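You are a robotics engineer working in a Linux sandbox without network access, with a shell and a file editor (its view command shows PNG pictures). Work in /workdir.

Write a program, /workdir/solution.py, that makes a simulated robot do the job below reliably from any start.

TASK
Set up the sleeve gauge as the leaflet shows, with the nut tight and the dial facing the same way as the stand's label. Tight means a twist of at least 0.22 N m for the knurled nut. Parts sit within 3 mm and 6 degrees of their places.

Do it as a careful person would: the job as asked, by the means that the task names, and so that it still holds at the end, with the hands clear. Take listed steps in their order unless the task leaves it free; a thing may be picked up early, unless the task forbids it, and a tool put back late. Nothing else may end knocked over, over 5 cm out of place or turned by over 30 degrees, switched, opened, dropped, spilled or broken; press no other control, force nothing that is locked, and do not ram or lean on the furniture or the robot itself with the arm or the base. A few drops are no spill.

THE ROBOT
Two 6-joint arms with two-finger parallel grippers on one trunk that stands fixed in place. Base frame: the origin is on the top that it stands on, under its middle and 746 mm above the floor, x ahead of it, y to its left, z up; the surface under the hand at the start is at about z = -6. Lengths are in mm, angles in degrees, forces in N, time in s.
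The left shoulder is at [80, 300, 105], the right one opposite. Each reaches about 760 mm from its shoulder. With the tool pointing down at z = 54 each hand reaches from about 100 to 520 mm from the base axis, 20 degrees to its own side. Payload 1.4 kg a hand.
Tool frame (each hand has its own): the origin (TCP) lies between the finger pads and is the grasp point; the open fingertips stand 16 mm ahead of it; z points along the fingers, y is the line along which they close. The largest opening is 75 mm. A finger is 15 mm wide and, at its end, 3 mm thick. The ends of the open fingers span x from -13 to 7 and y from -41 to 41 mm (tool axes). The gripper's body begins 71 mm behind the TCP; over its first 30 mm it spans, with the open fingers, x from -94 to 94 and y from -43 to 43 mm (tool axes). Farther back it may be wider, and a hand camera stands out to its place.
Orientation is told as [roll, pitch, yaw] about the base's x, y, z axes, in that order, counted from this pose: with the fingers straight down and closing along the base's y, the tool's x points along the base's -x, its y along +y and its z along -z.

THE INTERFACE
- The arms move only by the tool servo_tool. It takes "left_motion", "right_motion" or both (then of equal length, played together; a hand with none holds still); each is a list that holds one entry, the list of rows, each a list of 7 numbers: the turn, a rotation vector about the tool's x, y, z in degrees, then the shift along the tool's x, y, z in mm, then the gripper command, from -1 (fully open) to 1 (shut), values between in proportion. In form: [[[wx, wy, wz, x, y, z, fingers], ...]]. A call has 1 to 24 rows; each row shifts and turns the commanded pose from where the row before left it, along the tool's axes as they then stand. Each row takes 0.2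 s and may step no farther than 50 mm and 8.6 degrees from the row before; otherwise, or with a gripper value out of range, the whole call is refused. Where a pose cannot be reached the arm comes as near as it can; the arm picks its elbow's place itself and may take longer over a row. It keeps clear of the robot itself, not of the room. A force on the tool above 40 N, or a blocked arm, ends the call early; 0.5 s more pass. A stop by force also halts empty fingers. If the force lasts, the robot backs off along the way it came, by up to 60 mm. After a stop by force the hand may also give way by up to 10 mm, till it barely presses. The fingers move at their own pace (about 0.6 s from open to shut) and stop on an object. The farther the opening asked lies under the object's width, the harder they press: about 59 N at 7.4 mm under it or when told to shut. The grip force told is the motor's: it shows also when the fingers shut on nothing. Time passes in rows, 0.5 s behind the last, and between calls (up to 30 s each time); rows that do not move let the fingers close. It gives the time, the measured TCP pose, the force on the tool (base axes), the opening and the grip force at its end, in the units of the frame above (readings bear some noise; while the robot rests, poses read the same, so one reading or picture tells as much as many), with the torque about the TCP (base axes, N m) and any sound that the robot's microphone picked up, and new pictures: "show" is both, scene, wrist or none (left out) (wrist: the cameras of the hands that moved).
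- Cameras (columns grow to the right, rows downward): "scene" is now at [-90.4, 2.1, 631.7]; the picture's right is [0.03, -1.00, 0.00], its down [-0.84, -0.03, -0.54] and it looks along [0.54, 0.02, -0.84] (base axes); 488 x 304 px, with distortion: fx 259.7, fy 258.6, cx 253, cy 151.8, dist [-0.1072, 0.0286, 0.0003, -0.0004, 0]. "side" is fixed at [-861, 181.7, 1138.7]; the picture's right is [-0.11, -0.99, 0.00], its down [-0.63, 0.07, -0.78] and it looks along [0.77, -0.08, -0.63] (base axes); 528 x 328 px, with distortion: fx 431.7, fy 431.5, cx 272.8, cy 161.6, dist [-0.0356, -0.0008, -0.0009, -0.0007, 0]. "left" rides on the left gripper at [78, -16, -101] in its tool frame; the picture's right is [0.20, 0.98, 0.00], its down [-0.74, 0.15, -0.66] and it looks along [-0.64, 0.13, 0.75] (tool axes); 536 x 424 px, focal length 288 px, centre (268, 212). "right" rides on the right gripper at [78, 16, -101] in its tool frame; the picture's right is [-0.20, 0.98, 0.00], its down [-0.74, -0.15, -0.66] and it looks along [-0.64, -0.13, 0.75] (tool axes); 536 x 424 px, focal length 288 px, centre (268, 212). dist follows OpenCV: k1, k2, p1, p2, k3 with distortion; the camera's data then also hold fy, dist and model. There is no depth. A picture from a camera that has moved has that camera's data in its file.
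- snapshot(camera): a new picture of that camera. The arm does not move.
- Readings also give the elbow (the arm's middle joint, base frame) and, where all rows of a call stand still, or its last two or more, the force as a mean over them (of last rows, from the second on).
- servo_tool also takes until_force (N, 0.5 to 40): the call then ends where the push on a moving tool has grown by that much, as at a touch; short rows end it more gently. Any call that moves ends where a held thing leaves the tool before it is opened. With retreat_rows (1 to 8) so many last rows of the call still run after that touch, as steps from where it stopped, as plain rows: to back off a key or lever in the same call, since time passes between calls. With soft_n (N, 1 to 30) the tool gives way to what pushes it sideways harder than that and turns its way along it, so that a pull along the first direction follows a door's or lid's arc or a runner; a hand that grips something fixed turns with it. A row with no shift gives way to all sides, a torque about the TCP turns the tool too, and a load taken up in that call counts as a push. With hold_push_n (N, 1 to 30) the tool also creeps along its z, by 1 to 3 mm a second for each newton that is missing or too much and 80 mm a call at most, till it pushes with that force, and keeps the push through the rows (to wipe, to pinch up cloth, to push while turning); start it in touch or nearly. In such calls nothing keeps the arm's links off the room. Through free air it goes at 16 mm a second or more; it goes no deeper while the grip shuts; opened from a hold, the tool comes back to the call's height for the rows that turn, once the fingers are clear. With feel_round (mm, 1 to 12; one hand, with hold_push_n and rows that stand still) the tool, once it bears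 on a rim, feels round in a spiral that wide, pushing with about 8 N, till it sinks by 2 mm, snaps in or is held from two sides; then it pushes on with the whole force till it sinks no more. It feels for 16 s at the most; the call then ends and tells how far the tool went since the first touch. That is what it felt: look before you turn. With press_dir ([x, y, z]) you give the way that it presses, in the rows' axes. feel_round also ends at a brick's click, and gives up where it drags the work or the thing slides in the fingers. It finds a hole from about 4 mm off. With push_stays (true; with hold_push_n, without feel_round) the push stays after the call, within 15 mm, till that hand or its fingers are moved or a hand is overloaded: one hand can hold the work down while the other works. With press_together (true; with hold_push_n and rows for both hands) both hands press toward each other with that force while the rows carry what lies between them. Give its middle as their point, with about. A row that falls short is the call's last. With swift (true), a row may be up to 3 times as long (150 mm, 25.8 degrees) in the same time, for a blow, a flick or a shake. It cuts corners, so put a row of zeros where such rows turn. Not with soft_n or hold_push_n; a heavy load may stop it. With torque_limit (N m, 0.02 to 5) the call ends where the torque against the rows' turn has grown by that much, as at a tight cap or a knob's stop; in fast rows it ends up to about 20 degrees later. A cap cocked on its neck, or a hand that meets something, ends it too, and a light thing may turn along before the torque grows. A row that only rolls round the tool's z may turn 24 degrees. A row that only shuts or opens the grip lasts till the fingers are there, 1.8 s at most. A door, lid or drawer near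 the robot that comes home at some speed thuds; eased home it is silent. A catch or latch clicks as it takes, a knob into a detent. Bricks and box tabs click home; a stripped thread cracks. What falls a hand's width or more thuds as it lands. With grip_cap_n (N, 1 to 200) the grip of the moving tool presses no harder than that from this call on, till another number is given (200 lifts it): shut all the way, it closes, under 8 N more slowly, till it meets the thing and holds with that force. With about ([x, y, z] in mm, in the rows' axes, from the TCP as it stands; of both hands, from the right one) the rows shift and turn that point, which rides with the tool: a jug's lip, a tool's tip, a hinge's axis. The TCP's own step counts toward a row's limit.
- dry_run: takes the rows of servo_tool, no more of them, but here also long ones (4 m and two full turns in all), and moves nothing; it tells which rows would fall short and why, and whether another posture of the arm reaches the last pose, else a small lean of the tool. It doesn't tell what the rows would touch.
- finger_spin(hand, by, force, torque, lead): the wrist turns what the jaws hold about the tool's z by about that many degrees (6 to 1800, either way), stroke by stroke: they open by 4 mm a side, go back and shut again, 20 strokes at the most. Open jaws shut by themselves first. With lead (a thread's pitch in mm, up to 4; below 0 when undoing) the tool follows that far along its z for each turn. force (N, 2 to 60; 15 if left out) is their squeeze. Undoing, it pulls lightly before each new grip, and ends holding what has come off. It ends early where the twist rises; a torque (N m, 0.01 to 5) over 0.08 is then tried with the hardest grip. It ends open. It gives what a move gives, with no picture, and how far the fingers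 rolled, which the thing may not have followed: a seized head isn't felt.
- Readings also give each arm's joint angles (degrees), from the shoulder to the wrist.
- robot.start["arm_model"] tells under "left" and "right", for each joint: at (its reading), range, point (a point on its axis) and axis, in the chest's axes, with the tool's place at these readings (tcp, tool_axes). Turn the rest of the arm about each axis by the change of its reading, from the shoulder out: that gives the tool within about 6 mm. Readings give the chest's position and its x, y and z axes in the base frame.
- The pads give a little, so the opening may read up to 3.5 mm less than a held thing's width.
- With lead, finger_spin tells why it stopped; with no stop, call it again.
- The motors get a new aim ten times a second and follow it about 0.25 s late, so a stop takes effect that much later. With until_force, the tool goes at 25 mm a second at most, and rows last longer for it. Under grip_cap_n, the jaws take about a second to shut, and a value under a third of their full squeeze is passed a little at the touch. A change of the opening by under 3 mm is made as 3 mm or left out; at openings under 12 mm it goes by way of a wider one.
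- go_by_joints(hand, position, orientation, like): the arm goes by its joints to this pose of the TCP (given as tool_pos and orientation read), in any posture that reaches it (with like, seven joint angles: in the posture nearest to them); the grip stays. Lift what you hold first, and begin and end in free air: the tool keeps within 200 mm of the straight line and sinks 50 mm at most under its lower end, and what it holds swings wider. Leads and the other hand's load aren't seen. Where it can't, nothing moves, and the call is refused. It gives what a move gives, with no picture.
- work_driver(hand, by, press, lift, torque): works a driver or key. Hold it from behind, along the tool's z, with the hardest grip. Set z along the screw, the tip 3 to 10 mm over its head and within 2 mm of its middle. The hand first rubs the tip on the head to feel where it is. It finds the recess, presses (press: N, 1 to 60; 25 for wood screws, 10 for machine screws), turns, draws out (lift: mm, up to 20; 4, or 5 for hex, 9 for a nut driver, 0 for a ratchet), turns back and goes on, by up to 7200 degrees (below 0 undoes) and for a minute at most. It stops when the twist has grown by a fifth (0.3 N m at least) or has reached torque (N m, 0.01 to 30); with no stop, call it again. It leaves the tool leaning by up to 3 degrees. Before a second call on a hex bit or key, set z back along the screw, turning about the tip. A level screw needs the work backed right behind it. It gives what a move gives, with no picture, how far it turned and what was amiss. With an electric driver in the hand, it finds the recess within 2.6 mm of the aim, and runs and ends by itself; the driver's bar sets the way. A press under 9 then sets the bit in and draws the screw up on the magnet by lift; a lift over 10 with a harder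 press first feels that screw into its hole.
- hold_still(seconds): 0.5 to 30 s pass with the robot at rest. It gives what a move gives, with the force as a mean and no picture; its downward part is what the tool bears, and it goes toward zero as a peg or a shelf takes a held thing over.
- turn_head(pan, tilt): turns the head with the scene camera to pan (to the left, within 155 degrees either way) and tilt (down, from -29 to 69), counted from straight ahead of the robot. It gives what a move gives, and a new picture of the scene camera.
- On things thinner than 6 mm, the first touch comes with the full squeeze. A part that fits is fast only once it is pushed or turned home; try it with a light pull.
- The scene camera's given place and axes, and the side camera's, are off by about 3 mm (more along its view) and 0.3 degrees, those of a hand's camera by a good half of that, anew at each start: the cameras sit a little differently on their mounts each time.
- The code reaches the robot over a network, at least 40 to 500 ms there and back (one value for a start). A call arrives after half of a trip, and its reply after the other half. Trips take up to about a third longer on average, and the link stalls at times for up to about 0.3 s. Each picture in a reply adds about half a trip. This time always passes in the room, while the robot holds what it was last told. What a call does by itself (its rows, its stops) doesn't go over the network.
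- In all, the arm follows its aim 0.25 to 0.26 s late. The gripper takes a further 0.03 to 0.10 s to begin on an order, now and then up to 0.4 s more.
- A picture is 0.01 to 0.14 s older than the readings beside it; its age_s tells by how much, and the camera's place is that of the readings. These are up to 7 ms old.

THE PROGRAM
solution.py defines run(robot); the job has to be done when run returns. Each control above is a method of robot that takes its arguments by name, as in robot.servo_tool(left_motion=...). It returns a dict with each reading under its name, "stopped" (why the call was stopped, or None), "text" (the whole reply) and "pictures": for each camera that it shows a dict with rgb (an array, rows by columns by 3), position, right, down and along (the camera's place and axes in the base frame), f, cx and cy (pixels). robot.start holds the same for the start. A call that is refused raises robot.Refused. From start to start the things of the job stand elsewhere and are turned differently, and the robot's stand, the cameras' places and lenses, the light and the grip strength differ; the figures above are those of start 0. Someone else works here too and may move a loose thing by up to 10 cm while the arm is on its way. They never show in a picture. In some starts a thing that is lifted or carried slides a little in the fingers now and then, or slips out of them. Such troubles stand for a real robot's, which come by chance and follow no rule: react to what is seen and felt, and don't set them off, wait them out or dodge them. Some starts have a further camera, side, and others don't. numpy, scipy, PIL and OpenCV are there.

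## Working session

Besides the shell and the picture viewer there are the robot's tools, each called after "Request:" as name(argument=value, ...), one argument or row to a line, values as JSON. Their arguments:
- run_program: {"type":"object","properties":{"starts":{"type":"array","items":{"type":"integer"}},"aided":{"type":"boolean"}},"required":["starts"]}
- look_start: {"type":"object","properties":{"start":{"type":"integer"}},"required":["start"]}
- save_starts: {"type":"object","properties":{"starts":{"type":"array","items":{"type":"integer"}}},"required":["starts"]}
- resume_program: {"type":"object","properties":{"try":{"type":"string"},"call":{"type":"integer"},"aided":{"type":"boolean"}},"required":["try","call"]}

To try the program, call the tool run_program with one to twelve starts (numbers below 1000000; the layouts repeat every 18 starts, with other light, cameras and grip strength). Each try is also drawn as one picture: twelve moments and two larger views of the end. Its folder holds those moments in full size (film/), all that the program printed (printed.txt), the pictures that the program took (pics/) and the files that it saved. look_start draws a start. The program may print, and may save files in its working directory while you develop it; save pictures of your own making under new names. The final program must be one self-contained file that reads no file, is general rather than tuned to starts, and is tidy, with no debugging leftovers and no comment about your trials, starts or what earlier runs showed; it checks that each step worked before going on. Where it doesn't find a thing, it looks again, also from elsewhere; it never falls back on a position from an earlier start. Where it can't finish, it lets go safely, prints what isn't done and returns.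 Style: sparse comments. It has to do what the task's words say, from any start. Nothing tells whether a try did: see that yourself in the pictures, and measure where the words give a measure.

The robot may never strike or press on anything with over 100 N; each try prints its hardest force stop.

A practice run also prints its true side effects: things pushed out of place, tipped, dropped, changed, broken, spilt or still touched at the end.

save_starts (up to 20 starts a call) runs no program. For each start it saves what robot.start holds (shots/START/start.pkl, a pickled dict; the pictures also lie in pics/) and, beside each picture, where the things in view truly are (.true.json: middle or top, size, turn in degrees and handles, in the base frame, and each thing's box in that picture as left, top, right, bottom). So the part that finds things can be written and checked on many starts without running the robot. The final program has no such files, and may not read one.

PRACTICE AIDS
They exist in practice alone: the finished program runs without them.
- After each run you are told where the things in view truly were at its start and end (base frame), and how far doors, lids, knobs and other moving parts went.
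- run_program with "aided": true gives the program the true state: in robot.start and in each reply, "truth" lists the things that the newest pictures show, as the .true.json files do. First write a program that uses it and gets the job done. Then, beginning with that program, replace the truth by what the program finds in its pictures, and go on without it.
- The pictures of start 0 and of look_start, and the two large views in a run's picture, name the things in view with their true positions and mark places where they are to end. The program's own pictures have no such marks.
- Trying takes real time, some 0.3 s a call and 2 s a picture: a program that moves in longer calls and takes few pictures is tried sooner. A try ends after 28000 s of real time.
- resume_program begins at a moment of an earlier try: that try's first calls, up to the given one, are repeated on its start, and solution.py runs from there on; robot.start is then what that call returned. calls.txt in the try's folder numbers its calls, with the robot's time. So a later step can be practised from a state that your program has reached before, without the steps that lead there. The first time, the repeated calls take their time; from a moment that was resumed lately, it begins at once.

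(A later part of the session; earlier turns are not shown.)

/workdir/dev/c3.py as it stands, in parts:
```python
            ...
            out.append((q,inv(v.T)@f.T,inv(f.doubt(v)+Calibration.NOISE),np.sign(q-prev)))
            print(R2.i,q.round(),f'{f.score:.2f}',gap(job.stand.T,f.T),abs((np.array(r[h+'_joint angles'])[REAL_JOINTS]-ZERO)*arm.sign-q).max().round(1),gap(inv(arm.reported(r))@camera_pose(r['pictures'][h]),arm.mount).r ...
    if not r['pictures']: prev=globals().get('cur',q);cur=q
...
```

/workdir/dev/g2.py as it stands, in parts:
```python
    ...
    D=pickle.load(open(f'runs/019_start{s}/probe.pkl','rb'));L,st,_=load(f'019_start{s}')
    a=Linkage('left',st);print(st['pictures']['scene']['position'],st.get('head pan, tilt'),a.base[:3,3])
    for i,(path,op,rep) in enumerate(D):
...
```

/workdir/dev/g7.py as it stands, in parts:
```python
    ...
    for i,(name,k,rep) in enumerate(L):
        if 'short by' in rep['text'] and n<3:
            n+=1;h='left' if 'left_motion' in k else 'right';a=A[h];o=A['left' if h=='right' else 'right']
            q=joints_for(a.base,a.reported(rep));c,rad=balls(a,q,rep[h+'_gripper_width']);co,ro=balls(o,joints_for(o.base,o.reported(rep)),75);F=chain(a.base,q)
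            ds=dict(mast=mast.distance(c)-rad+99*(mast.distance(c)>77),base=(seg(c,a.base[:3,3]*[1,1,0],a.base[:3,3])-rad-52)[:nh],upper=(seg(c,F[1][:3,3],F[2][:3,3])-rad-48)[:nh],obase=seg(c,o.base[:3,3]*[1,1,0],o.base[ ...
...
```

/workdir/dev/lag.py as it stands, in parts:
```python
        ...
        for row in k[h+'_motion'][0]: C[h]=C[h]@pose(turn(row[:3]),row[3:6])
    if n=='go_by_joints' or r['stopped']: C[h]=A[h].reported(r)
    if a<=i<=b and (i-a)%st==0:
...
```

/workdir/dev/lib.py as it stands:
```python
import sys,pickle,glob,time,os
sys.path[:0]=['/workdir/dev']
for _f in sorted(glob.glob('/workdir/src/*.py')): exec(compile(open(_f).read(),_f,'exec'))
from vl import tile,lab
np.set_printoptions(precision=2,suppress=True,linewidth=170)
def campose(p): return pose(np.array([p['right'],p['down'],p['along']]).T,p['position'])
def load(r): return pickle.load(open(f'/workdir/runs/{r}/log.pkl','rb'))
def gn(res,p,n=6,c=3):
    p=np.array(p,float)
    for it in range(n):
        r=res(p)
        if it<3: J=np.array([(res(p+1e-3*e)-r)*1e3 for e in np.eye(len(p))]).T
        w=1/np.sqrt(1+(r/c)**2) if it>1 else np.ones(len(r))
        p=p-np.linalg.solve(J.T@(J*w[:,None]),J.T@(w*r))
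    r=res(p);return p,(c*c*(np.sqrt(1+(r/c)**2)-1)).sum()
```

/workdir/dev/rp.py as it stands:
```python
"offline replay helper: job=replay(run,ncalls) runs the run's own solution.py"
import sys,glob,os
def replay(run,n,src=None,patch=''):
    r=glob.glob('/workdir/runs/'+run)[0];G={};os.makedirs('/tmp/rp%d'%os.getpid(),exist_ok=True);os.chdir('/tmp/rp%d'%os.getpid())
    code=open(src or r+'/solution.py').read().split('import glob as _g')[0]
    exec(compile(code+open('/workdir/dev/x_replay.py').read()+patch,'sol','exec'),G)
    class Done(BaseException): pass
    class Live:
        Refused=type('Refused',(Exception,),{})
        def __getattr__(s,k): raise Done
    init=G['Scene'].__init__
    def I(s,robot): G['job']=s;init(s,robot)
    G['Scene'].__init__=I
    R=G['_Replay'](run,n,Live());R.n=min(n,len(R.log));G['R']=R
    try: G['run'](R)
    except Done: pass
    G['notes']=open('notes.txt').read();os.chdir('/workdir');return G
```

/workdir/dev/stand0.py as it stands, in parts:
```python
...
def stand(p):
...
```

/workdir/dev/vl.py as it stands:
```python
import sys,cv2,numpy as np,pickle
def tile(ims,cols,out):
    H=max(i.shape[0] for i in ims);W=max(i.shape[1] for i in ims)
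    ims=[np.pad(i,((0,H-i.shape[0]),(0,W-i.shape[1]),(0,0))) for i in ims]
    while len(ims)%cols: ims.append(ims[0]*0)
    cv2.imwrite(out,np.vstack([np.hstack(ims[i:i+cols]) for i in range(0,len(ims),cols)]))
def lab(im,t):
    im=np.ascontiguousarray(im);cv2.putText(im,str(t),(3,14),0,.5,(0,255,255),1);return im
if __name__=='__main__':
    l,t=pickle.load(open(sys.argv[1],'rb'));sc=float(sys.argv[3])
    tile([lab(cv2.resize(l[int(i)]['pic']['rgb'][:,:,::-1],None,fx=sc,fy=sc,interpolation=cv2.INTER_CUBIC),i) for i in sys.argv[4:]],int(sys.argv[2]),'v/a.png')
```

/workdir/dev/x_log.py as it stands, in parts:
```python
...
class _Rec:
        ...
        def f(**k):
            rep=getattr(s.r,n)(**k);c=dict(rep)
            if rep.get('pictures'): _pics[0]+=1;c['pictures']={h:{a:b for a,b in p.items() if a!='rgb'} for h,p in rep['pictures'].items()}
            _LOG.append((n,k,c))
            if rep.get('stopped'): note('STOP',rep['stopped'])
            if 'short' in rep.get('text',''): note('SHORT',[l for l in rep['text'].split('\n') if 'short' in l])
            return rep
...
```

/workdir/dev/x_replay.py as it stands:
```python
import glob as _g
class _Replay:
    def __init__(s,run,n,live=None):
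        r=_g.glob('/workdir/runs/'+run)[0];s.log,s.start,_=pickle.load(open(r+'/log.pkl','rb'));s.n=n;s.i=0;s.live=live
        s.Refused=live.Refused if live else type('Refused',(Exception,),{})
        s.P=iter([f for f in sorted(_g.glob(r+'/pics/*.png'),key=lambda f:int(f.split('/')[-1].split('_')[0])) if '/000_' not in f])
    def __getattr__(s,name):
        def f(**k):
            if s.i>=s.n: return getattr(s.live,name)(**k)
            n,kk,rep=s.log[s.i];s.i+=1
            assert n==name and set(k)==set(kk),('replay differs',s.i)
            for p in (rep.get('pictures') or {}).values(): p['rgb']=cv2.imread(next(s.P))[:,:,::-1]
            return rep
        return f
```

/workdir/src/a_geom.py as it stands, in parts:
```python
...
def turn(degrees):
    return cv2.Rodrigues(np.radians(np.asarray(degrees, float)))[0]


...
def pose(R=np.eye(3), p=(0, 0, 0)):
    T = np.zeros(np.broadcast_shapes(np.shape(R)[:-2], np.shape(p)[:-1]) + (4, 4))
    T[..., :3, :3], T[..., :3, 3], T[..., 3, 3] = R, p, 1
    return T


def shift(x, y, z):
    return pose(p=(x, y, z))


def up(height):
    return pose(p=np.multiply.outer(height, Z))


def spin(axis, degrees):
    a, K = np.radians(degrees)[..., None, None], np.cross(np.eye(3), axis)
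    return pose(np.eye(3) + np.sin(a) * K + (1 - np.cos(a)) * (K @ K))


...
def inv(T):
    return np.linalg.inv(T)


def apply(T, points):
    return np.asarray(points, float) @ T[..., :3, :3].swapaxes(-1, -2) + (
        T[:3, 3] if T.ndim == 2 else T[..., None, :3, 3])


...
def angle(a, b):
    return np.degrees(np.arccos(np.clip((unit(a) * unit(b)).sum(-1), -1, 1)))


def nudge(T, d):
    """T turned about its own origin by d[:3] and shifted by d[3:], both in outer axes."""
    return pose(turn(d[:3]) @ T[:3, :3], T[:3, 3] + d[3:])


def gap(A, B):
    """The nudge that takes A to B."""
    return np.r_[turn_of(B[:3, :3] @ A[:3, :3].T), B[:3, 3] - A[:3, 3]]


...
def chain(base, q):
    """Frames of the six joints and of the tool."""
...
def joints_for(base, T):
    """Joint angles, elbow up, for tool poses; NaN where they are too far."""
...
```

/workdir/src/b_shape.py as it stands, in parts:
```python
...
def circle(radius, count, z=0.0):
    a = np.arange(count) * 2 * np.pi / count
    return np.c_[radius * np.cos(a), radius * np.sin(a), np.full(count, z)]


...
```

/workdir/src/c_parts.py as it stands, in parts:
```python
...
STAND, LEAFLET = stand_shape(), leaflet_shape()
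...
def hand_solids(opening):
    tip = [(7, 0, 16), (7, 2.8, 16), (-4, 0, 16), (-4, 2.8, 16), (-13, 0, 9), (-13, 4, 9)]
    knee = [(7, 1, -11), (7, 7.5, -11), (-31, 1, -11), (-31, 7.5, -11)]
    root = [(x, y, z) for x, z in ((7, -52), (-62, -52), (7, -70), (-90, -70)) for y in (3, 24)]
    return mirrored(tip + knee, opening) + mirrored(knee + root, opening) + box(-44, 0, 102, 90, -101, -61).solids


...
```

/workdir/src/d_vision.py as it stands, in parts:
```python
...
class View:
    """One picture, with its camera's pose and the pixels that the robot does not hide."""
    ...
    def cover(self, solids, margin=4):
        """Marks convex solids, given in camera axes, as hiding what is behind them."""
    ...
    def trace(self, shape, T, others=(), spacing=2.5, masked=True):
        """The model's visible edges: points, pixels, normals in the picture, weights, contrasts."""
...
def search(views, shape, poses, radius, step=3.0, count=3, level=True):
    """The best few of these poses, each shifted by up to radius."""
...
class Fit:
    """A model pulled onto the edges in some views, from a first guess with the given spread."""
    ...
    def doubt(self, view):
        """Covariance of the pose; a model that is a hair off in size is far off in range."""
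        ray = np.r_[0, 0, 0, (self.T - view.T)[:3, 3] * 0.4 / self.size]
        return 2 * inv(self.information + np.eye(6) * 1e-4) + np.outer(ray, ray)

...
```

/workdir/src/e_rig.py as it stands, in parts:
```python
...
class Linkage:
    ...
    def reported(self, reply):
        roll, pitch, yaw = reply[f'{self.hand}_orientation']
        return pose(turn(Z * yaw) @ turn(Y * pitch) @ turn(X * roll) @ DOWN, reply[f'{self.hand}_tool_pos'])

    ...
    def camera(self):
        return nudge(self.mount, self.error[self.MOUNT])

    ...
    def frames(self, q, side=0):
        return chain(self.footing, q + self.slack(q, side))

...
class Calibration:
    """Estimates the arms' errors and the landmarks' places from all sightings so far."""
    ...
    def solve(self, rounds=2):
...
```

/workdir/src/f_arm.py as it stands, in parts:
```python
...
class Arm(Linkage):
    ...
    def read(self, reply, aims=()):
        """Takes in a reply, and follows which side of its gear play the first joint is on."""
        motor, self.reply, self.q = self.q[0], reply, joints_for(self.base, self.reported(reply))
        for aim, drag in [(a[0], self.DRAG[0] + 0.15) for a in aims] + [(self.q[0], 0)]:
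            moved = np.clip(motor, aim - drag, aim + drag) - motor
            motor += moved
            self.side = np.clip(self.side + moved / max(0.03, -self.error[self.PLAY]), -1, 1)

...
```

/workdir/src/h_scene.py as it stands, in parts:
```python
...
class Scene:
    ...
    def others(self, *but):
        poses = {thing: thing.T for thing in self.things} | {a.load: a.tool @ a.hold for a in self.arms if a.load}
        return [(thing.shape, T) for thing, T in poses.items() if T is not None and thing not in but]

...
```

```bash
cd /workdir && cat > dev/c6.py <<'E'
exec(open('dev/lib.py').read())
from scipy.optimize import least_squares
D,base,mount,exp,ST=pickle.load(open('dev/c3.pkl','rb'))
Q=np.array([d[0] for d in D]);LO=np.array([d[1] for d in D]);cam=nudge(mount,exp[16:22]);W=np.array([np.linalg.cholesky(d[2]).T for d in D])
s=np.array([1,-1,1,-1,-1,-1,1,-.5,1,-1,-1,1,1,0,1,1,-1,-1,-1,-1])
def model(p,kind):
    q=Q+np.r_[0,p[:5]]+(kind=='q')*s[:,None]*p[11:17]
    T=chain(nudge(base,np.r_[p[5:7],0,0,0,p[7]]),q)[-1]@cam@LO
    return np.array([gap(nudge(ST,np.r_[0,0,p[8:11],0]+(kind=='w')*k*p[11:17]),t) for t,k in zip(T,s)])
np.set_printoptions(precision=1)
for kind in 'nqw':
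    r=least_squares(lambda p:np.r_[(W@model(p,kind)[...,None]).ravel(),p/10],np.zeros(17),loss='cauchy',f_scale=3);print(kind,r.cost,r.x)
    if kind!='q':
        E=(ST@inv(LO))[:,:3,3];print(np.c_[np.arange(20),E.round(),chain(base,Q)[-1][:,:3,3].round(),model(r.x,kind)])
E
OMP_NUM_THREADS=1 python dev/c6.py
```

```text
n 330.77653862258626 [ -0.2   1.3   6.6  -1.3   1.2   0.5   0.6  11.2  -3.4  -6.  -27.3   0.    0.    0.    0.    0.    0. ]
[[  0.  212.  214.  362.  283.  247.  239.   -0.   -1.    1.    9.6  -1.5  -9.1]
 [  1.  146.   59.  359.  224.   56.  263.   -0.2   0.5  -0.4  -2.1  -3.6  -0. ]
 [  2.  267.  206.  380.  289.  174.  257.   -0.3  -0.5   0.5  10.8   0.5  -0.1]
 [  3.  357.  284.  355.  367.  231.  236.   -0.1  -0.2   0.1   0.   -0.3   0.5]
 [  4.  360.  410.  351.  377.  367.  233.    0.7   0.5  -0.   -0.9   2.9   0.4]
 [  5.  431.  249.  242.  452.  151.  134.    0.    0.   -0.4  -4.   -2.3   0.9]
 [  6.  477.   94.  250.  480.  137.  154.   -0.2  -0.1   0.5   9.8   2.2  -0.7]
 [  7.  357.  234.  230.  440.  212.  115.    0.    0.1  -0.1  -0.8   0.3   1.5]
 [  8.  402.  491.  177.  472.  396.   74.   -0.7   0.3   0.5   4.9  -1.7  -1.5]
 [  9.  368.  477.  324.  432.  408.  216.   -0.1   0.1  -0.8   0.1  -0.5  -0.2]
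 [ 10.   40.   80.  139.  115.    9.   48.   -0.5  -0.    0.   -6.6  -2.3   2.9]
 [ 11.  355.  357.  180.  466.  285.   87.    0.2  -0.3   0.3   4.6   2.2   0.2]
 [ 12.  485.  224.  208.  496.  248.   89.    0.1   0.    0.5   6.5   3.5  -0.7]
 [ 13.  473.  215.  199.  494.  242.   86.    0.1  -0.1  -0.1   1.7  -0.2   1. ]
 [ 14.  480.  343.  197.  504.  231.  102.    0.3  -0.2  -0.    5.3   1.1  -1.1]
 [ 15.  356.  218.  225.  467.  230.  128.    0.1   0.1   0.3   6.9   1.9  -0.6]
 [ 16.  392.  201.  330.  433.  227.  225.   -0.    0.2  -0.1  -0.9  -0.5   2.9]
 [ 17.  447.  405.  327.  456.  352.  203.    0.4   0.2  -0.1  -2.6   0.6  -0.4]
 [ 18.  429.  364.  211.  420.  352.   80.    0.3  -0.4  -0.2  -6.   -1.4   0.1]
 [ 19.  321.  392.  157.  429.  307.   75.   -0.2  -0.1  -0.4  -3.8  -2.1  -0.1]]
q 203.78180115056375 [ -0.5   0.7   7.8  -1.6   1.2   0.7   0.2   4.6  -3.3  -6.8 -27.5  -0.2  -0.6   1.   -0.3  -0.1  -0.1]
w 165.0132889660761 [  0.1  -0.2   8.   -1.5   1.3   0.6   0.3   5.1  -3.2  -3.7 -27.6   0.   -0.1   0.3   4.2   1.5  -0.3]
[[  0.  212.  214.  362.  283.  247.  239.   -0.2  -0.8   0.5   0.9  -4.4  -8.4]
 [  1.  146.   59.  359.  224.   56.  263.    0.    0.5  -0.2  -3.4  -0.3  -1.8]
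 [  2.  267.  206.  380.  289.  174.  257.   -0.   -0.3   0.1   2.9   0.6  -0.6]
 [  3.  357.  284.  355.  367.  231.  236.    0.1  -0.2   0.4   0.3   1.6  -0.4]
 [  4.  360.  410.  351.  377.  367.  233.    0.7   0.4   0.3  -0.2   4.    0.1]
 [  5.  431.  249.  242.  452.  151.  134.    0.2  -0.   -0.1  -2.5  -1.    0. ]
 [  6.  477.   94.  250.  480.  137.  154.   -0.2   0.1   0.1   1.8   0.6  -0.8]
 [  7.  357.  234.  230.  440.  212.  115.   -0.1   0.1   0.    0.1   0.7   1.8]
 [  8.  402.  491.  177.  472.  396.   74.   -0.8   0.4   0.2  -0.3  -3.5  -0.6]
 [  9.  368.  477.  324.  432.  408.  216.   -0.2  -0.   -0.5   0.8  -0.   -0. ]
 [ 10.   40.   80.  139.  115.    9.   48.   -0.1  -0.1   0.3  -4.9  -1.7   1.6]
 [ 11.  355.  357.  180.  466.  285.   87.    0.1  -0.1  -0.   -1.4   0.2   0.7]
 [ 12.  485.  224.  208.  496.  248.   89.    0.    0.2   0.1   1.    1.6   0.1]
 [ 13.  473.  215.  199.  494.  242.   86.   -0.   -0.1  -0.2   0.6  -0.5   1.5]
 [ 14.  480.  343.  197.  504.  231.  102.    0.3  -0.   -0.4  -1.2  -0.7  -1. ]
 [ 15.  356.  218.  225.  467.  230.  128.    0.1   0.2  -0.1  -0.   -0.1  -0.1]
 [ 16.  392.  201.  330.  433.  227.  225.   -0.1   0.1   0.1  -0.3  -0.    3.1]
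 [ 17.  447.  405.  327.  456.  352.  203.    0.2  -0.    0.1   0.2   1.6   1.2]
 [ 18.  429.  364.  211.  420.  352.   80.    0.1  -0.6   0.1  -1.4   0.9   1.1]
 [ 19.  321.  392.  157.  429.  307.   75.   -0.3  -0.2  -0.1  -0.6  -1.   -0.1]]
```

```bash
cd /workdir && cat > dev/c7.py <<'E'
"all stand fits of one arm with proper direction tracking -> dev/c3.pkl"
from rp import *
G=replay(sys.argv[1],52);globals().update(G)
arm=job.arms[int(sys.argv[2])];h=arm.hand;R2=_Replay(sys.argv[1],10**6);out=[];last=None;side=np.zeros(6);C=arm.reported(R2.start);motor=joints_for(arm.base,C)
for n,k,_ in R2.log:
    r=getattr(R2,n)(**k)
    if n=='go_by_joints': break
    if h+'_motion' not in k: continue
    q=joints_for(arm.base,arm.reported(r));aims=[]
    for row in k[h+'_motion'][0]: C=C@pose(turn(row[:3]),row[3:6]);aims.append((joints_for(arm.base,C),arm.DRAG+.15))
    for a,d in aims+[(q,0)]:
        m=np.clip(motor,a-d,a+d)-motor;motor=motor+m;side=np.clip(side+m/.3,-1,1)
    if r['stopped']: C=arm.reported(r)
    if 'short by' in r['text']: break
    if r['pictures']:
        v=View(r['pictures'][h]);v.cover([apply(inv(arm.camera),s) for s in hand_solids(r[h+'_gripper_width'])],3);v.T=arm.frames(q)[-1]@arm.camera
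        g=search([v],STAND,job.stand.T@spin(Z,np.arange(-3,4,1.5)),24,2)[0][1];f=Fit([v],STAND,g,[3,3,3,9,9,9],reach=14)
        if f.score>.4 and f.count>250:
            out.append((q,inv(v.T)@f.T,inv(f.doubt(v)+Calibration.NOISE),side))
            print(R2.i,int(r['clock']),q.round().astype(int),side.round().astype(int),f'{f.score:.2f}',gap(job.stand.T,f.T))
pickle.dump((out,arm.base,arm.mount,arm.expected,job.stand.T),open('dev/c3.pkl','wb'))
E
OMP_NUM_THREADS=1 PYTHONPATH=dev python dev/c7.py 018_start11 0 | head -50
```

```text
Traceback (most recent call last):
  File "/workdir/dev/c7.py", line 3, in <module>
    G=replay(sys.argv[1],52);globals().update(G)
  File "/workdir/dev/rp.py", line 6, in replay
    exec(compile(code+open('/workdir/dev/x_replay.py').read()+patch,'sol','exec'),G)
    ~~~~^^^^^^^^^^^^^^^^^^^^^^^^^^^^^^^^^^^^^^^^^^^^^^^^^^^^^^^^^^^^^^^^^^^^^^^^^^^^
  File "sol", line 9, in <module>
ModuleNotFoundError: No module named 'cv2'
```

```bash
cd /workdir && OMP_NUM_THREADS=1 python dev/c7.py 018_start11 0 | head -50
```

```text
4 11 [ 10 -20  11 -10 -19  55] [ 1  1 -1 -1 -1  1] 0.46 [  0.5  -1.3   1.1   7.7  -1.5 -10.2]
6 15 [-45  -5  -9  -7  -6  70] [-1  1  0  0  0  1] 0.59 [ 0.3  0.4 -0.3 -2.1 -1.4 -1.4]
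11 27 [ -63  -20   20  -11   45 -105] [-1  0  1 -1  1 -1] 0.55 [-0.1  0.5  0.5  7.7 -0.2 -7.8]
13 29 [ -35   -6    6  -12   31 -106] [ 1  1  1 -1 -1 -1] 0.56 [-0.5  0.2  0.1 -1.1 -3.5 -1.9]
15 32 [ -10    0    1   -7   30 -111] [ 1  1  0  0 -1 -1] 0.59 [-0.2  0.5  0.1 -2.5 -2.   1.9]
43 113 [-33  20  -6 -26  17 -87] [-1  1 -1 -1  1 -1] 0.55 [-0.4 -0.1 -0.4 -0.9 -1.1  1.2]
46 124 [-16  29 -27 -11   1 113] [ 1  1 -1  1 -1  1] 0.59 [-0.4  0.4  0.7  6.2  2.9  1.3]
48 128 [  5  22   1 -34 -35  35] [ 1 -1  1 -1 -1 -1] 0.52 [ 0.6 -0.6  0.2 -2.6  4.6  2.6]
53 141 [  7  27  -8 -26   0 -93] [-1 -1  0  1  1 -1] 0.51 [-1.  -0.8  0.7  5.8  0.7  3.1]
55 145 [   4   10  -12  -14   14 -101] [-1 -1 -1  1  0 -1] 0.50 [-0.5 -0.7 -0.8  1.2 -2.   3.7]
87 203 [-17  42 -28 -26  -2 -43] [-1  1 -1  1  0  0] 0.42 [ 0.2 -1.3  0.7 15.2 10.   2.9]
100 218 [-17  41 -25 -28  -2 -43] [ 0  1 -1  1 -1 -1] 0.41 [ 0.2 -1.   0.7 13.9 11.1  2. ]
107 224 [-17  41 -25 -28  -2 -43] [-1  1 -1  0  0  0] 0.41 [ 0.3 -1.3  0.7 14.  10.6  3.2]
120 237 [-17  42 -26 -27  -2 -43] [0 1 0 1 0 1] 0.40 [ 0.2 -1.1  0.8 14.6 11.3  1.6]
127 245 [-17  41 -26 -28  -2 -43] [-1  1 -1  0 -1  0] 0.41 [ 0.1 -1.2  0.6 14.4  9.8  3.3]
140 258 [-17  43 -29 -25  -3 -43] [ 0  1 -1  1  0  1] 0.40 [ 0.1 -1.1  0.8 15.2 10.7  2. ]
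147 264 [-17  43 -29 -25  -2 -43] [ 1  1 -1  1  0  1] 0.41 [ 0.1 -1.3  0.9 15.8 11.7  2.9]
159 277 [-17  43 -28 -26  -2 -43] [ 0  1 -1  1  1  1] 0.41 [ 0.1 -1.2  0.8 15.5 11.   1.9]
166 284 [-17  43 -29 -25  -3 -43] [ 0  1 -1  1  0  1] 0.42 [ 0.2 -1.3  0.9 15.9 11.6  2.8]
186 305 [-17  42 -27 -26  -3 -43] [1 1 0 1 1 0] 0.42 [ 0.2 -1.3  1.  15.  11.8  3.2]
199 320 [-17  42 -27 -26  -3 -43] [ 1  1 -1  1 -1  0] 0.42 [ 0.  -1.1  0.8 15.1 10.8  1.7]
206 327 [-17  42 -27 -27  -3 -43] [1 1 0 0 0 0] 0.42 [ 0.2 -1.3  0.9 15.5 11.9  3. ]
222 349 [-77   4  28 -43   6  42] [-1  1  1 -1  1  1] 0.57 [ 0.3 -0.1  0.2 -2.5  1.9  2.2]
254 404 [-12  36 -19 -29  -3 -43] [ 1 -1  1 -1 -1  1] 0.43 [ 0.3 -1.2  0.5 10.7  8.   2.1]
261 411 [-13  36 -17 -30  -2 -44] [ 1 -1  1 -1  1  1] 0.43 [ 0.1 -1.2  0.5 10.5  6.4  1. ]
275 428 [ -5  26 -10 -28  -3 -43] [ 1 -1  1 -1 -1  0] 0.48 [ 0.3 -1.2  0.6  5.4  7.2  2.4]
278 436 [  5  31 -12 -26 -16  87] [ 1 -1  1 -1 -1  0] 0.63 [ 0.  -0.1  0.5  2.6  5.1  3.4]
280 439 [  3  25  -2 -36 -13  87] [ 1 -1  1 -1 -1  0] 0.62 [ 0.1 -0.3 -0.1 -2.1  1.4  4. ]
283 450 [ -15   28  -14  -24    1 -103] [ 1 -1  1 -1  0  1] 0.53 [-0.3 -0.9  0.2  8.1  3.2  1.4]
286 458 [ -4  25 -16 -25  -7  27] [ 1 -1  1 -1 -1  1] 0.49 [ 0.6 -0.4  0.5  4.8  7.3  0.9]
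288 491 [  3   0   2 -30 -17  89] [ 1 -1  1 -1 -1  1] 0.56 [ 0.3 -0.1 -0.2 -3.7 -0.1  3.3]
290 494 [ 30  18  -3 -20 -49  93] [ 1 -1  1  1 -1 -1] 0.57 [ 0.7 -0.7  0.  -5.1  0.   3.3]
292 498 [ 28  21  11 -31 -31  79] [ 1 -1  1 -1  1 -1] 0.52 [  0.3  -0.9  -0.  -10.1  -3.3   4.9]
297 510 [  0  14  10 -38  -9 -53] [ 1 -1  1 -1  1  0] 0.46 [ 0.  -1.3 -0.1 -2.6  1.6  1.8]
299 514 [  0  16  14 -44  -9 -54] [ 1 -1  1 -1  0  0] 0.43 [-0.1 -1.4 -0.1 -3.7  2.4  2.3]
374 601 [ -9  28  -3 -40  -7 -48] [ 1 -1  1 -1  1  1] 0.40 [-0.3 -1.6  0.1  4.6  4.7  1.5]
393 621 [ -9  29  -4 -38  -5 -47] [ 1 -1  1 -1  1  1] 0.41 [-0.4 -1.4  0.1  5.   4.6  0.9]
412 643 [-10  30  -5 -36  -5 -46] [ 1 -1  1 -1  1  1] 0.43 [-0.4 -1.4  0.1  5.7  5.1  0.4]
431 665 [-11  31  -8 -35  -4 -46] [ 1 -1  1 -1  1  1] 0.42 [-0.2 -1.4  0.3  6.6  5.4  0.9]
```

```bash
cd /workdir && dev/n 018_start11 | grep -a 'vee block \[' | head -3; grep -a 'vee block \[' runs/018_start11/notes.txt | head -12 | cut -c1-120; cat > dev/c8.py <<'E'
exec(open('dev/lib.py').read())
from scipy.optimize import least_squares
D,base,mount,exp,ST=pickle.load(open('dev/c3.pkl','rb'))
D=[d for i,d in enumerate(D) if i==0 or abs(d[0]-D[i-1][0]).max()>4]
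Q=np.array([d[0] for d in D]);LO=np.array([d[1] for d in D]);cam=nudge(mount,exp[16:22]);REP=chain(up(9)@base,Q)[-1]
def err(p): return np.array([gap(r,t) for r,t in zip(REP,nudge(ST,np.r_[0,0,p,0])@inv(LO)@inv(cam))])
r=least_squares(lambda p:err(p)[:,3:5].ravel(),np.zeros(3)+.1,diff_step=1e-2);print(r.x)
np.set_printoptions(precision=1);print(np.c_[Q.round(),REP[:,:3,3].round(),err(r.x)])
E
python dev/c8.py
```

```text
[286/54] askew vee block [516.1 235.9 12.4] [0.3 0.2 -0.9] 0.32297365857792093 (np.float64(0.3396391262419909), np.float64(0.3396391262419909))
[489/82] askew vee block [102.2 54.9 40.6] [-0.9 0.3 0.1] 0.2872480113777626 (np.float64(0.4125072432749353), np.float64(0.4125072432749353))
[702/107] askew vee block [104.8 46 14.7] [0 0 1.] 0.46788602345211144 (np.float64(0.5802543481858831), np.float64(0.5802543481858831))
[33/14]     vee block [426. 412.  15.] -3 match 0.39 joint 0.39 edges 0.58 colour 0.85 n 4 = 0.52
[33/14]     vee block [426. 412.  15.] 177 match 0.37 joint 0.39 edges 0.58 colour 0.85 n 4 = 0.52
[33/14]     vee block [-49. 362.  15.] 31 match 0.28 joint 0.26 edges 0.26 colour 0.97 n 1 = 0.20
[33/14]     vee block [-44. 354.  28.] -86 match 0.26 joint 0.34 edges 0.33 colour 0.95 n 1 = 0.24
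[33/14]     vee block [-51. 357.  15.] 6 match 0.26 joint 0.27 edges 0.25 colour 0.94 n 1 = 0.19
[53/22]     vee block [434. 414.  15.] -4 match 0.34 joint 0.28 edges 0.39 colour 0.85 n 2 = 0.30
[53/22]     vee block [434. 414.  15.] -4 match 0.24 joint 0.28 edges 0.39 colour 0.85 n 2 = 0.26
[53/22]     vee block [434. 414.  15.] -3 match 0.22 joint 0.18 edges 0.34 colour 0.85 n 2 = 0.20
[53/22]     vee block [434. 414.  15.] 176 match 0.21 joint 0.28 edges 0.39 colour 0.85 n 2 = 0.26
[53/22]     vee block [426. 414.  15.] 176 match 0.19 joint 0.22 edges 0.32 colour 0.84 n 2 = 0.20
[58/24]     vee block [428. 410.  15.] -3 match 0.38 joint 0.30 edges 0.57 colour 0.96 n 2 = 0.45
[58/24]     vee block [428. 410.  15.] 177 match 0.37 joint 0.28 edges 0.57 colour 0.95 n 2 = 0.44
[ -1.65  26.03 -27.11]
[[  10.   -20.    11.   -10.   -19.    55.   283.   247.   248.    -2.4    9.2    1.6   -0.1  -10.3    4.7]
 [ -45.    -5.    -9.    -7.    -6.    70.   224.    56.   272.     4.9    6.8    2.9   14.1   10.5  -13.7]
 [ -63.   -20.    20.   -11.    45.  -105.   289.   174.   266.     6.2    5.4    2.    12.6   12.1  -11.4]
 [ -35.    -6.     6.   -12.    31.  -106.   367.   231.   245.     3.3    7.3    2.5    8.9    9.8  -13.7]
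 [ -10.    -0.     1.    -7.    30.  -111.   377.   367.   242.    -0.5    7.2    2.7   -0.6   -1.8  -14.2]
 [ -33.    20.    -6.   -26.    17.   -87.   452.   151.   143.     3.1    7.5    3.1    8.6   16.   -14. ]
 [ -16.    29.   -27.   -11.     1.   113.   480.   137.   163.     1.4    8.4    2.4   -7.     2.8  -10.9]
 [   5.    22.     1.   -34.   -35.    35.   440.   212.   124.    -1.7    8.6    2.6    4.2   -6.5   -3.8]
 [   7.    27.    -8.   -26.    -0.   -93.   472.   396.    83.    -1.2    7.7    2.5  -11.8   -6.7   -3.6]
 [   4.    10.   -12.   -14.    14.  -101.   432.   408.   225.    -1.6    7.7    3.4   -6.6   -7.5  -13.2]
 [ -17.    42.   -28.   -26.    -2.   -43.   513.   186.    66.     1.1    8.8    2.3  -14.7    3.7   -8.5]
 [ -77.     4.    28.   -43.     6.    42.   115.     9.    57.     7.9    3.8    2.7   29.6   25.5   -8.6]
 [ -12.    36.   -19.   -29.    -3.   -43.   497.   227.    65.     0.4    8.8    2.5  -13.1    2.1   -6.8]
 [  -5.    26.   -10.   -28.    -3.   -43.   466.   285.    96.    -0.5    8.7    2.5   -9.6   -3.4   -6.9]
 [   5.    31.   -12.   -26.   -16.    87.   496.   248.    98.    -1.7    8.4    2.4   -5.8   -8.3   -5.4]
 [   3.    25.    -2.   -36.   -13.    87.   494.   242.    95.    -1.6    8.5    2.9   -2.4   -3.7  -10.6]
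 [ -15.    28.   -14.   -24.     1.  -103.   504.   231.   111.     0.7    8.6    2.8   -8.2    5.4  -11.9]
 [  -4.    25.   -16.   -25.    -7.    27.   467.   230.   137.    -0.7    8.4    2.4   -8.6   -4.    -6.5]
 [   3.    -0.     2.   -30.   -17.    89.   433.   227.   234.    -1.6    8.3    2.4    5.2   -5.8  -19.3]
 [  30.    18.    -3.   -20.   -49.    93.   456.   352.   212.    -5.5    7.1    2.6   13.   -11.2   -4. ]
 [  28.    21.    11.   -31.   -31.    79.   420.   352.    89.    -4.9    7.6    3.1   10.4  -14.     0.1]
 [  -0.    14.    10.   -38.    -9.   -53.   429.   307.    84.    -0.9    8.5    3.1   -4.4   -3.5   -7.7]
 [  -0.    16.    14.   -44.    -9.   -54.   430.   308.    55.    -0.8    8.7    3.1   -4.6   -3.9   -7.4]
 [  -9.    28.    -3.   -40.    -7.   -48.   481.   246.    56.     0.5    9.     2.8   -9.1    2.4   -7.7]]
```

```bash
cd /workdir && cat > dev/c9.py <<'E'
exec(open('dev/lib.py').read())
from scipy.optimize import least_squares
D,base,mount,exp,ST=pickle.load(open('dev/c3.pkl','rb'))
D=[d for i,d in enumerate(D) if i==0 or abs(d[0]-D[i-1][0]).max()>4]
Q=np.array([d[0] for d in D]);LO=np.array([d[1] for d in D]);cam=nudge(mount,exp[16:22]);W=np.array([np.linalg.cholesky(d[2]).T for d in D]);S=np.array([d[3] for d in D])
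def model(p,kind):
    B=nudge(base,np.r_[p[5:7],0,0,0,p[7]]);q=Q+np.r_[0,p[:5]]+S*np.r_[p[11],0,0,0,0,0]
    T=chain(B,q)[-1]
    if kind=='sep': T[:,:3,3]=chain(B,q+p[12:18])[-1][:,:3,3]
    if kind=='rot': T[:,:3,3]=(T[:,:3,3]-[450,250,100])@turn(p[12:15]).T+[450,250,100]
    if kind=='aff': T[:,:3,3]+=(T[:,:3,3]-[450,250,100])@p[12:21].reshape(3,3).T/100
    return np.array([gap(nudge(ST,np.r_[0,0,p[8:11],0]),t) for t in T@cam@LO])
np.set_printoptions(precision=1)
for kind in ('none','sep','rot','aff'):
    r=least_squares(lambda p:np.r_[(W@model(p,kind)[...,None]).ravel(),p/30],np.zeros(21));print(kind,r.cost,r.x)
    if kind in sys.argv: print(model(r.x,kind))
E
OMP_NUM_THREADS=1 python dev/c9.py
```

```text
none 2057.045499578901 [  1.4  -1.4   8.2  -1.5   1.8   0.7   0.2   7.2  -2.9   1.4 -28.5  -0.1   0.    0.    0.    0.    0.    0.    0.    0.    0. ]
sep 1592.2927691255156 [  1.7  -1.2   6.5  -1.4   0.5   0.6   1.4   8.7  -4.   -5.1 -35.4   0.   -1.3   0.1  -2.1   4.7  -0.2  -0.2   0.    0.    0. ]
rot 1690.08838235278 [ -0.2  -2.2   9.4  -1.6   0.7   0.8   1.3   0.4  -3.8  -0.9 -27.    0.    0.3   1.4  -1.3   0.    0.    0.    0.    0.    0. ]
aff 1323.8308688267418 [  1.9  -4.1  10.3  -1.6   0.6   0.7   0.4  -1.2  -4.    3.4 -27.5  -0.   -4.3   2.2   2.8  -3.1  -1.9  -1.4   1.8  -1.2  -2.5]
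```

```bash
cd /workdir && cat > dev/c10.py <<'E'
from rp import *
G=replay('018_start11',81);globals().update(G)
v=job.views[-1];arm=v.arm
g=search([v],STAND,job.stand.T@spin(Z,np.arange(-3,4,1.5)),24,2)[0][1];f=Fit([v],STAND,g,[3,3,3,9,9,9],job.others(job.stand),reach=14);print(f.score,gap(job.stand.T,f.T))
im=cv2.resize(v.rgb[...,::-1].astype(np.uint8),None,fx=2,fy=2,interpolation=cv2.INTER_CUBIC)
for t in job.things:
    if t.T is not None:
        for M,c in ((f.T@inv(job.stand.T),(0,255,0)),):
            for u in v.trace(t.shape,M@t.T)[1]: cv2.circle(im,tuple(int(x*2+1) for x in u),1,c,-1)
cv2.imwrite('v/a.png',im)
for a in job.arms: print(a.error)
for t in job.things: print(t.name,None if t.T is None else t.T[:3,3])
for t in R.start['truth']: print(t['name'],t['centre'])
E
OMP_NUM_THREADS=1 python dev/c10.py
```

```text
0.4646113844699147 [ 0.1 -1.   0.7 14.8  8.1 -0.1]
[ 4.1 -0.1  1.4  7.2 -1.8  0.6  0.  -0.  -0.  -0.9  0.9  0.  -0.1  0.6  0.2  7.8 -0.4 -0.2 -0.1  0.5 -1.1  2.3]
[ 2.6 -0.9  0.5 -0.7  0.5 -2.4  0.   0.2  0.2  0.2  0.7 -0.   0.   0.  -0.5  7.8  0.1 -0.2 -0.  -0.1 -1.2 -0.4]
stand [445.  193.5  22. ]
leaflet [675.1 -59.3   0. ]
dial holder [252.1 -24.1   0. ]
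sleeve rest [533.5 353.8   0. ]
vee block None
sleeve [531.6 350.8  29. ]
spacer [611.  186.2  27.1]
gauge arm [222.7 116.1   5.8]
washer None
nut [448.4  38.9   9. ]
dial [560.7  93.4   9. ]
vee block [465.0, 389.0, 6.0]
test sleeve [565.0, 328.0, 20.0]
brass spacer [636.0, 161.0, 19.0]
gauge arm [233.0, 115.0, -3.0]
thick washer [230.0, -54.0, 16.0]
dial gauge [571.0, 63.0, 0.0]
knurled nut [462.0, 19.0, 0.0]
dial holder [264.0, -34.0, 6.0]
leaflet [669.0, -91.0, 124.0]
sleeve rest [565.0, 328.0, 2.0]
```

View /workdir/v/a.png

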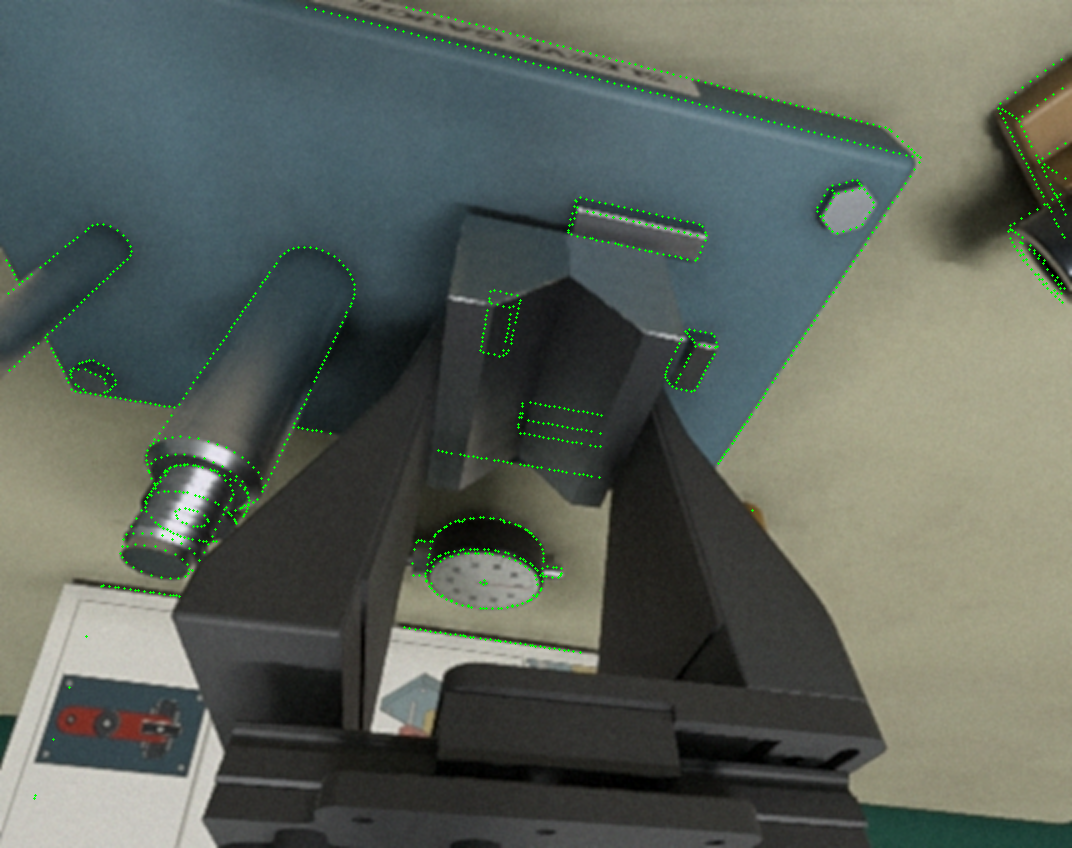

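```bash
cd /workdir && cat > dev/c8.py <<'E'
exec(open('dev/lib.py').read())
D,base,mount,exp,ST=pickle.load(open('dev/c3.pkl','rb'))
D=[d for i,d in enumerate(D) if i==0 or abs(d[0]-D[i-1][0]).max()>4]
A=np.array([(428,410),(531.6,350.8),(611,186.2),(448.4,38.9),(252.1,-24.1)]);B=np.array([(465,389),(565,328),(636,161),(462,19),(264,-34.)])
a,b=(A-A.mean(0))@[1,1j],(B-B.mean(0))@[1,1j];r=(b*a.conj()).sum()/(abs(a)**2).sum();print(abs(r),np.degrees(np.angle(r)),b-a*r/abs(r))
ST=shift(*B.mean(0),0)@spin(Z,np.degrees(np.angle(r)))@shift(*-A.mean(0),0)@shift(0,-2,0)@ST;print(ST[:3,3])
Q=np.array([d[0] for d in D]);LO=np.array([d[1] for d in D]);cam=nudge(mount,exp[16:22]);REP=chain(up(9)@base,Q)[-1]
TR=ST@inv(LO)@inv(cam);E=np.array([gap(r,t) for r,t in zip(REP,TR)])
El=np.array([turn(-Z*q[0])@e[3:] for q,e in zip(Q,E)])
np.set_printoptions(precision=1)
for i in np.argsort(Q[:,0]): print(Q[i].round().astype(int),REP[i,:3,3].round().astype(int),E[i,3:].round().astype(int),El[i].round().astype(int),joints_for(up(9)@base,TR[i])-Q[i])
E
python dev/c8.py
```

```text
1.0024627256575014 -3.077854106780017 [ 1.1 -2.33j  0.82+1.34j  1.38+2.97j -2.35-0.67j -0.95-1.3j ]
[469.71 174.73  22.  ]
[-77   4  28 -43   6  42] [115   9  57] [25 39 -9] [-33  33  -9] [ 7.7  1.9  0.1  6.2 -2.1 -6.2]
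[ -63  -20   20  -11   45 -105] [289 174 266] [ 11  22 -11] [-15  20 -11] [ 6.9  0.6  0.3  1.4 -2.5 -8.3]
[-45  -5  -9  -7  -6  70] [224  56 272] [ 10  22 -14] [ -9  23 -14] [ 5.6  4.5 -2.5  6.8 -1.9 -3.7]
[ -35   -6    6  -12   31 -106] [367 231 245] [  9  18 -14] [ -3  20 -14] [ 4.7  5.  -3.3  4.3 -1.6 -4. ]
[-33  20  -6 -26  17 -87] [452 151 143] [  7  22 -14] [ -6  22 -14] [ 3.6  6.4 -7.2  8.4 -1.4 -1.9]
[-17  42 -28 -26  -2 -43] [513 186  66] [-16   9  -9] [-18   4  -9] [ 1.   6.2 -8.9 11.5 -1.3  0.1]
[-16  29 -27 -11   1 113] [480 137 163] [ -9   9 -11] [-12   6 -11] [ 1.1  6.5 -8.8 10.8 -0.8 -0. ]
[ -15   28  -14  -24    1 -103] [504 231 111] [ -8  11 -12] [-11   8 -12] [ 1.6  6.5 -8.7 10.7 -1.3 -0. ]
[-12  36 -19 -29  -3 -43] [497 227  65] [-13   8  -7] [-15   5  -7] [ 1.1  6.3 -8.8 11.3 -1.3  0.1]
[ -10    0    1   -7   30 -111] [377 367 242] [  3   6 -14] [  1   7 -14] [ 1.9  5.8 -4.3  5.2 -1.5 -0.6]
[ -9  28  -3 -40  -7 -48] [481 246  56] [-9  8 -8] [-10   7  -8] [ 1.2  6.8 -9.2 11.4 -0.6  0.3]
[ -5  26 -10 -28  -3 -43] [466 285  96] [-9  3 -7] [-9  2 -7] [ 0.8  7.  -9.1 10.7 -1.1  0.4]
[ -4  25 -16 -25  -7  27] [467 230 137] [-9  2 -7] [-9  1 -7] [ 0.7  6.4 -8.2 10.1 -1.1  0.5]
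[  0  16  14 -44  -9 -54] [430 308  55] [-3  3 -7] [-3  3 -7] [ 0.8  7.4 -9.  10.1 -0.5  1. ]
[  0  14  10 -38  -9 -53] [429 307  84] [-3  3 -8] [-3  3 -8] [ 0.9  7.5 -8.8  9.7 -0.6  0.9]
[  3   0   2 -30 -17  89] [433 227 234] [  5   1 -19] [  5   1 -19] [ 0.4  6.7 -5.2  6.5 -0.8  1. ]
[  3  25  -2 -36 -13  87] [494 242  95] [ -2   2 -11] [ -2   2 -11] [ 0.5  6.8 -8.7 10.2 -0.8  1.1]
[   4   10  -12  -14   14 -101] [432 408 225] [ -3  -1 -13] [ -3   0 -13] [ 0.1  7.  -7.8  9.  -0.5  2.1]
[  5  22   1 -34 -35  35] [440 212 124] [ 3  0 -4] [ 3  0 -4] [ 0.3  7.  -8.5  9.6 -0.8  1.2]
[  5  31 -12 -26 -16  87] [496 248  98] [-6 -3 -5] [-6 -2 -5] [-0.   6.3 -8.8 10.6 -0.9  1.1]
[  7  27  -8 -26   0 -93] [472 396  83] [-8 -1 -4] [-8  0 -4] [ 0.1  6.2 -9.  10.6 -0.1  1. ]
[ 10 -20  11 -10 -19  55] [283 247 248] [0 0 5] [0 0 5] [ 0.5  8.  -7.7  9.3 -0.7 -0.2]
[ 28  21  11 -31 -31  79] [420 352  89] [13 -7  0] [  8 -12   0] [-1.6  7.1 -9.1  9.1 -1.   3.8]
[ 30  18  -3 -20 -49  93] [456 352 212] [16 -5 -4] [ 11 -12  -4] [-1.7  6.1 -7.   6.3 -1.1  4.6]
```

```bash
cd /workdir && cat > dev/c11.py <<'E'
exec(open('dev/c9.py').read().split("np.set_print")[0])
r=least_squares(lambda p:np.r_[(W@model(p,'n')[...,None]).ravel(),p/30],np.zeros(12));p=r.x;n=len(Q)
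res=r.fun[:6*n];J0=r.jac[:6*n]
B=nudge(base,np.r_[p[5:7],0,0,0,p[7]]);q=Q+np.r_[0,p[:5]];M=nudge(ST,np.r_[0,0,p[8:11],0])
def out(T): return (W@np.array([gap(M,t) for t in T@cam@LO])[...,None])[...,0]
F=chain(B,q);o=out(F[-1]);dirs={}
for j in range(6): dirs[f'dq{j+1}']=(out(chain(B,q+.01*np.eye(6)[j])[-1])-o)*100
for name,f in [('W',np.eye(4)),('F1',F[0]),('F2',F[1]),('F3',F[2]),('F4',F[3]),('F5',F[4]),('tool',F[-1])]:
    for k in range(3):
        dirs[name+'xyz'[k]]=(out(pose(p=.01*f[...,:3,k])@F[-1])-o)*100
        dirs[name+'r'+'xyz'[k]]=(out(f@spin(np.eye(3)[k],.01)@inv(f)@F[-1])-o)*100
fs={'1':np.ones((n,1))};P=F[-1][:,:3,3]
for k in range(6):
    fs[f'q{k+1}']=Q[:,k:k+1]/100;fs[f's{k+1}']=S[:,k:k+1]
    for m in (1,2,3,4,6,8,10): fs[f'h{m}q{k+1}']=np.c_[np.sin(np.radians(m*Q[:,k])),np.cos(np.radians(m*Q[:,k]))]
for k in range(3): fs['p'+'xyz'[k]]=P[:,k:k+1]/100;fs['lo'+'xyz'[k]]=LO[:,k:k+1,3]/100
J=J0
for it in range(6):
    best=[]
    for a,d in dirs.items():
        for b,f in fs.items():
            A=np.c_[J,(d[:,:,None]*f[:,None]).reshape(6*n,-1)];x=np.linalg.solve(A.T@A+1e-3*np.eye(A.shape[1]),-A.T@res);best.append((((A@x+res)**2).sum()/2,a,b,x[J.shape[1]:],A))
    best.sort(key=lambda b:b[0]);print([(round(c),a,b,x.round(2).tolist()) for c,a,b,x,_ in best[:4]]);J=best[0][4]
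E
OMP_NUM_THREADS=1 python dev/c11.py
```

```text
[(715, 'Wx', 'h4q2', [2.95, 8.57]), (717, 'Wx', 'h3q2', [2.78, 12.44]), (739, 'Wx', 'h2q2', [3.46, 23.87]), (758, 'Wx', 'h1q2', [6.21, 86.23])]
[(490, 'F4x', 'h4q2', [-4.79, -8.72]), (490, 'F5x', 'h4q2', [-4.79, -8.72]), (493, 'F2rx', 'h2q1', [0.15, 1.23]), (510, 'F4x', 'h3q2', [-5.08, -11.59])]
[(322, 'Wy', 'h1q3', [9.44, -8.17]), (323, 'Wy', 'h2q3', [4.99, -1.86]), (326, 'Wy', 'h3q3', [3.61, -0.61]), (327, 'Wy', 'q3', [15.37])]
[(249, 'Wx', 'h6q1', [1.26, -1.25]), (251, 'F4z', 'h1q1', [-1.27, 9.94]), (255, 'F4x', 'h6q1', [0.97, -1.29]), (255, 'F5x', 'h6q1', [0.97, -1.29])]
[(206, 'F2rx', 'h1q3', [-1.18, 0.14]), (206, 'F2rx', 'h2q3', [-0.63, 0.15]), (207, 'F2rx', 'q3', [-2.0]), (209, 'F2rx', 'h3q3', [-0.46, 0.11])]
[(177, 'F3x', 'h6q2', [2.84, 0.22]), (178, 'F2z', 'h2q4', [5.87, -2.86]), (179, 'F2z', 'h1q4', [4.96, -4.75]), (180, 'F3x', 'h3q3', [2.03, 1.78])]
```

```bash
cd /workdir && cat > dev/c12.py <<'E'
from rp import *
for run_ in sys.argv[1:]:
    G=replay(run_,52);globals().update(G)
    tr={t['name']:t['centre'] for t in R.start['truth']}
    for a in job.arms:
        m=np.array([gap(a.frames(q,s)[-1]@a.camera@lo,mk.T) for b,q,s,_,mk,lo,w in job.calibration.sightings if b is a and mk is job.stand.mark])
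        print(run_,a.hand,joints_for(a.base,a.reported(R.start)).round().astype(int),a.error[:6],np.median(abs(m),0))
    print('   ',[(np.array(tr[n][:2])-t.T[:2,3]).round().astype(int).tolist() for n,t in (('vee block',job.vee),('brass spacer',job.spacer),('knurled nut',job.nut),('dial holder',job.holder)) if n in tr and t.T is not None])
E
(OMP_NUM_THREADS=1 python dev/c12.py 018_start{2,3,8} 017_start0 > /tmp/o1 & OMP_NUM_THREADS=1 python dev/c12.py 018_start{11,13,14} 017_start1 >/tmp/o2; wait; cat /tmp/o1 /tmp/o2)
```

```text
018_start2 left [ -1  25 -14 -10  -1   1] [ 1.3 -0.3  0.5  0.5 -1.2  1.1] [0.1 0.1 0.1 0.4 0.1 0.2]
018_start2 right [  0  26 -17  -8   0   0] [ 1.3 -0.6  1.  -2.  -1.4 -3.8] [0.2 0.2 0.1 0.2 0.4 0.7]
    [[2, -2], [1, -1], [0, -4], [-4, -5]]
018_start3 left [ -1  25 -14 -11  -1   1] [-0.8  0.   0.3  0.1 -0.2 -0.8] [0.1 0.  0.  0.6 0.4 0.8]
018_start3 right [  1  26 -16  -9   1  -1] [-0.7  0.1 -0.   2.8 -0.  -0.7] [0.1 0.1 0.2 0.4 0.2 0.3]
    [[3, 5], [6, 5], [5, 1], [9, 4]]
018_start8 left [  0  25 -16  -8  -1   1] [ 0.8  0.   0.3 -2.4 -0.   2.5] [0.1 0.1 0.1 0.3 0.2 0.4]
018_start8 right [  1  27 -18  -6   1  -1] [ 1.  -1.3  1.5 -4.6 -1.1 -1.3] [0.1 0.1 0.1 0.2 0.4 1.2]
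    [[-11, 1], [-10, -1], [-14, 0], [-16, -4]]
017_start0 left [ -1  25 -16  -8  -1   1] [ 0.3  1.  -0.4 -1.1  2.4 -0.2] [0.2 0.2 0.1 0.1 0.2 1. ]
017_start0 right [  0  26 -18  -6   1  -1] [ 1.9  0.6  0.  -4.4 -1.9  2.2] [0.3 0.  0.2 1.  0.6 0.4]
    [[-11, -7], [-6, -7], [-9, -3], [-18, -5]]
018_start11 left [ 52  25  -6 -19   0 -52] [ 4.7 -0.7  2.   6.5 -2.1 -0.2] [0.4 0.5 0.4 2.7 1.5 1.8]
018_start11 right [  1  26 -16  -8   1  -1] [ 2.7 -0.4  0.4 -0.8  0.6 -2.5] [0.2 0.1 0.1 0.4 0.2 0.5]
    [[36, -20], [24, -28], [13, -22], [12, -12]]
018_start13 left [  0  25 -14 -10  -1   1] [ 1.8  0.2 -0.5  2.3 -1.6 -1.5] [0.2 0.1 0.1 0.2 0.3 0.5]
018_start13 right [  0  26 -16  -8   1  -1] [ 2.2  0.3 -0.6 -1.3 -1.4  4.2] [0.1 0.2 0.1 0.2 0.4 0.9]
    [[4, -5], [1, -6], [-2, -7], [-6, -6]]
018_start14 left [  0  25 -14 -11  -1   1] [-0.4  0.3 -0.3  0.5  2.2 -1.6] [0.1 0.1 0.1 0.2 0.2 0.3]
018_start14 right [-61  22 -10 -13   0  61] [ 1.1  0.7 -0.  -0.5 -2.1 -4.7] [0.1 0.1 0.1 0.3 0.2 0.6]
    [[-2, -2], [-1, -3], [-2, -4], [-4, -3]]
017_start1 left [  0  25 -14 -11  -1   1] [ 0.7  0.   0.2 -0.8 -0.9  4.8] [0.1 0.1 0.1 0.3 0.2 0.8]
017_start1 right [  0  26 -16  -8   1  -1] [ 0.1 -0.4  0.6 -1.4 -0.6  0.7] [0.2 0.1 0.1 0.3 0.4 0.7]
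    [[-4, 2], [-3, 2], [-3, 1], [-4, 2]]
```

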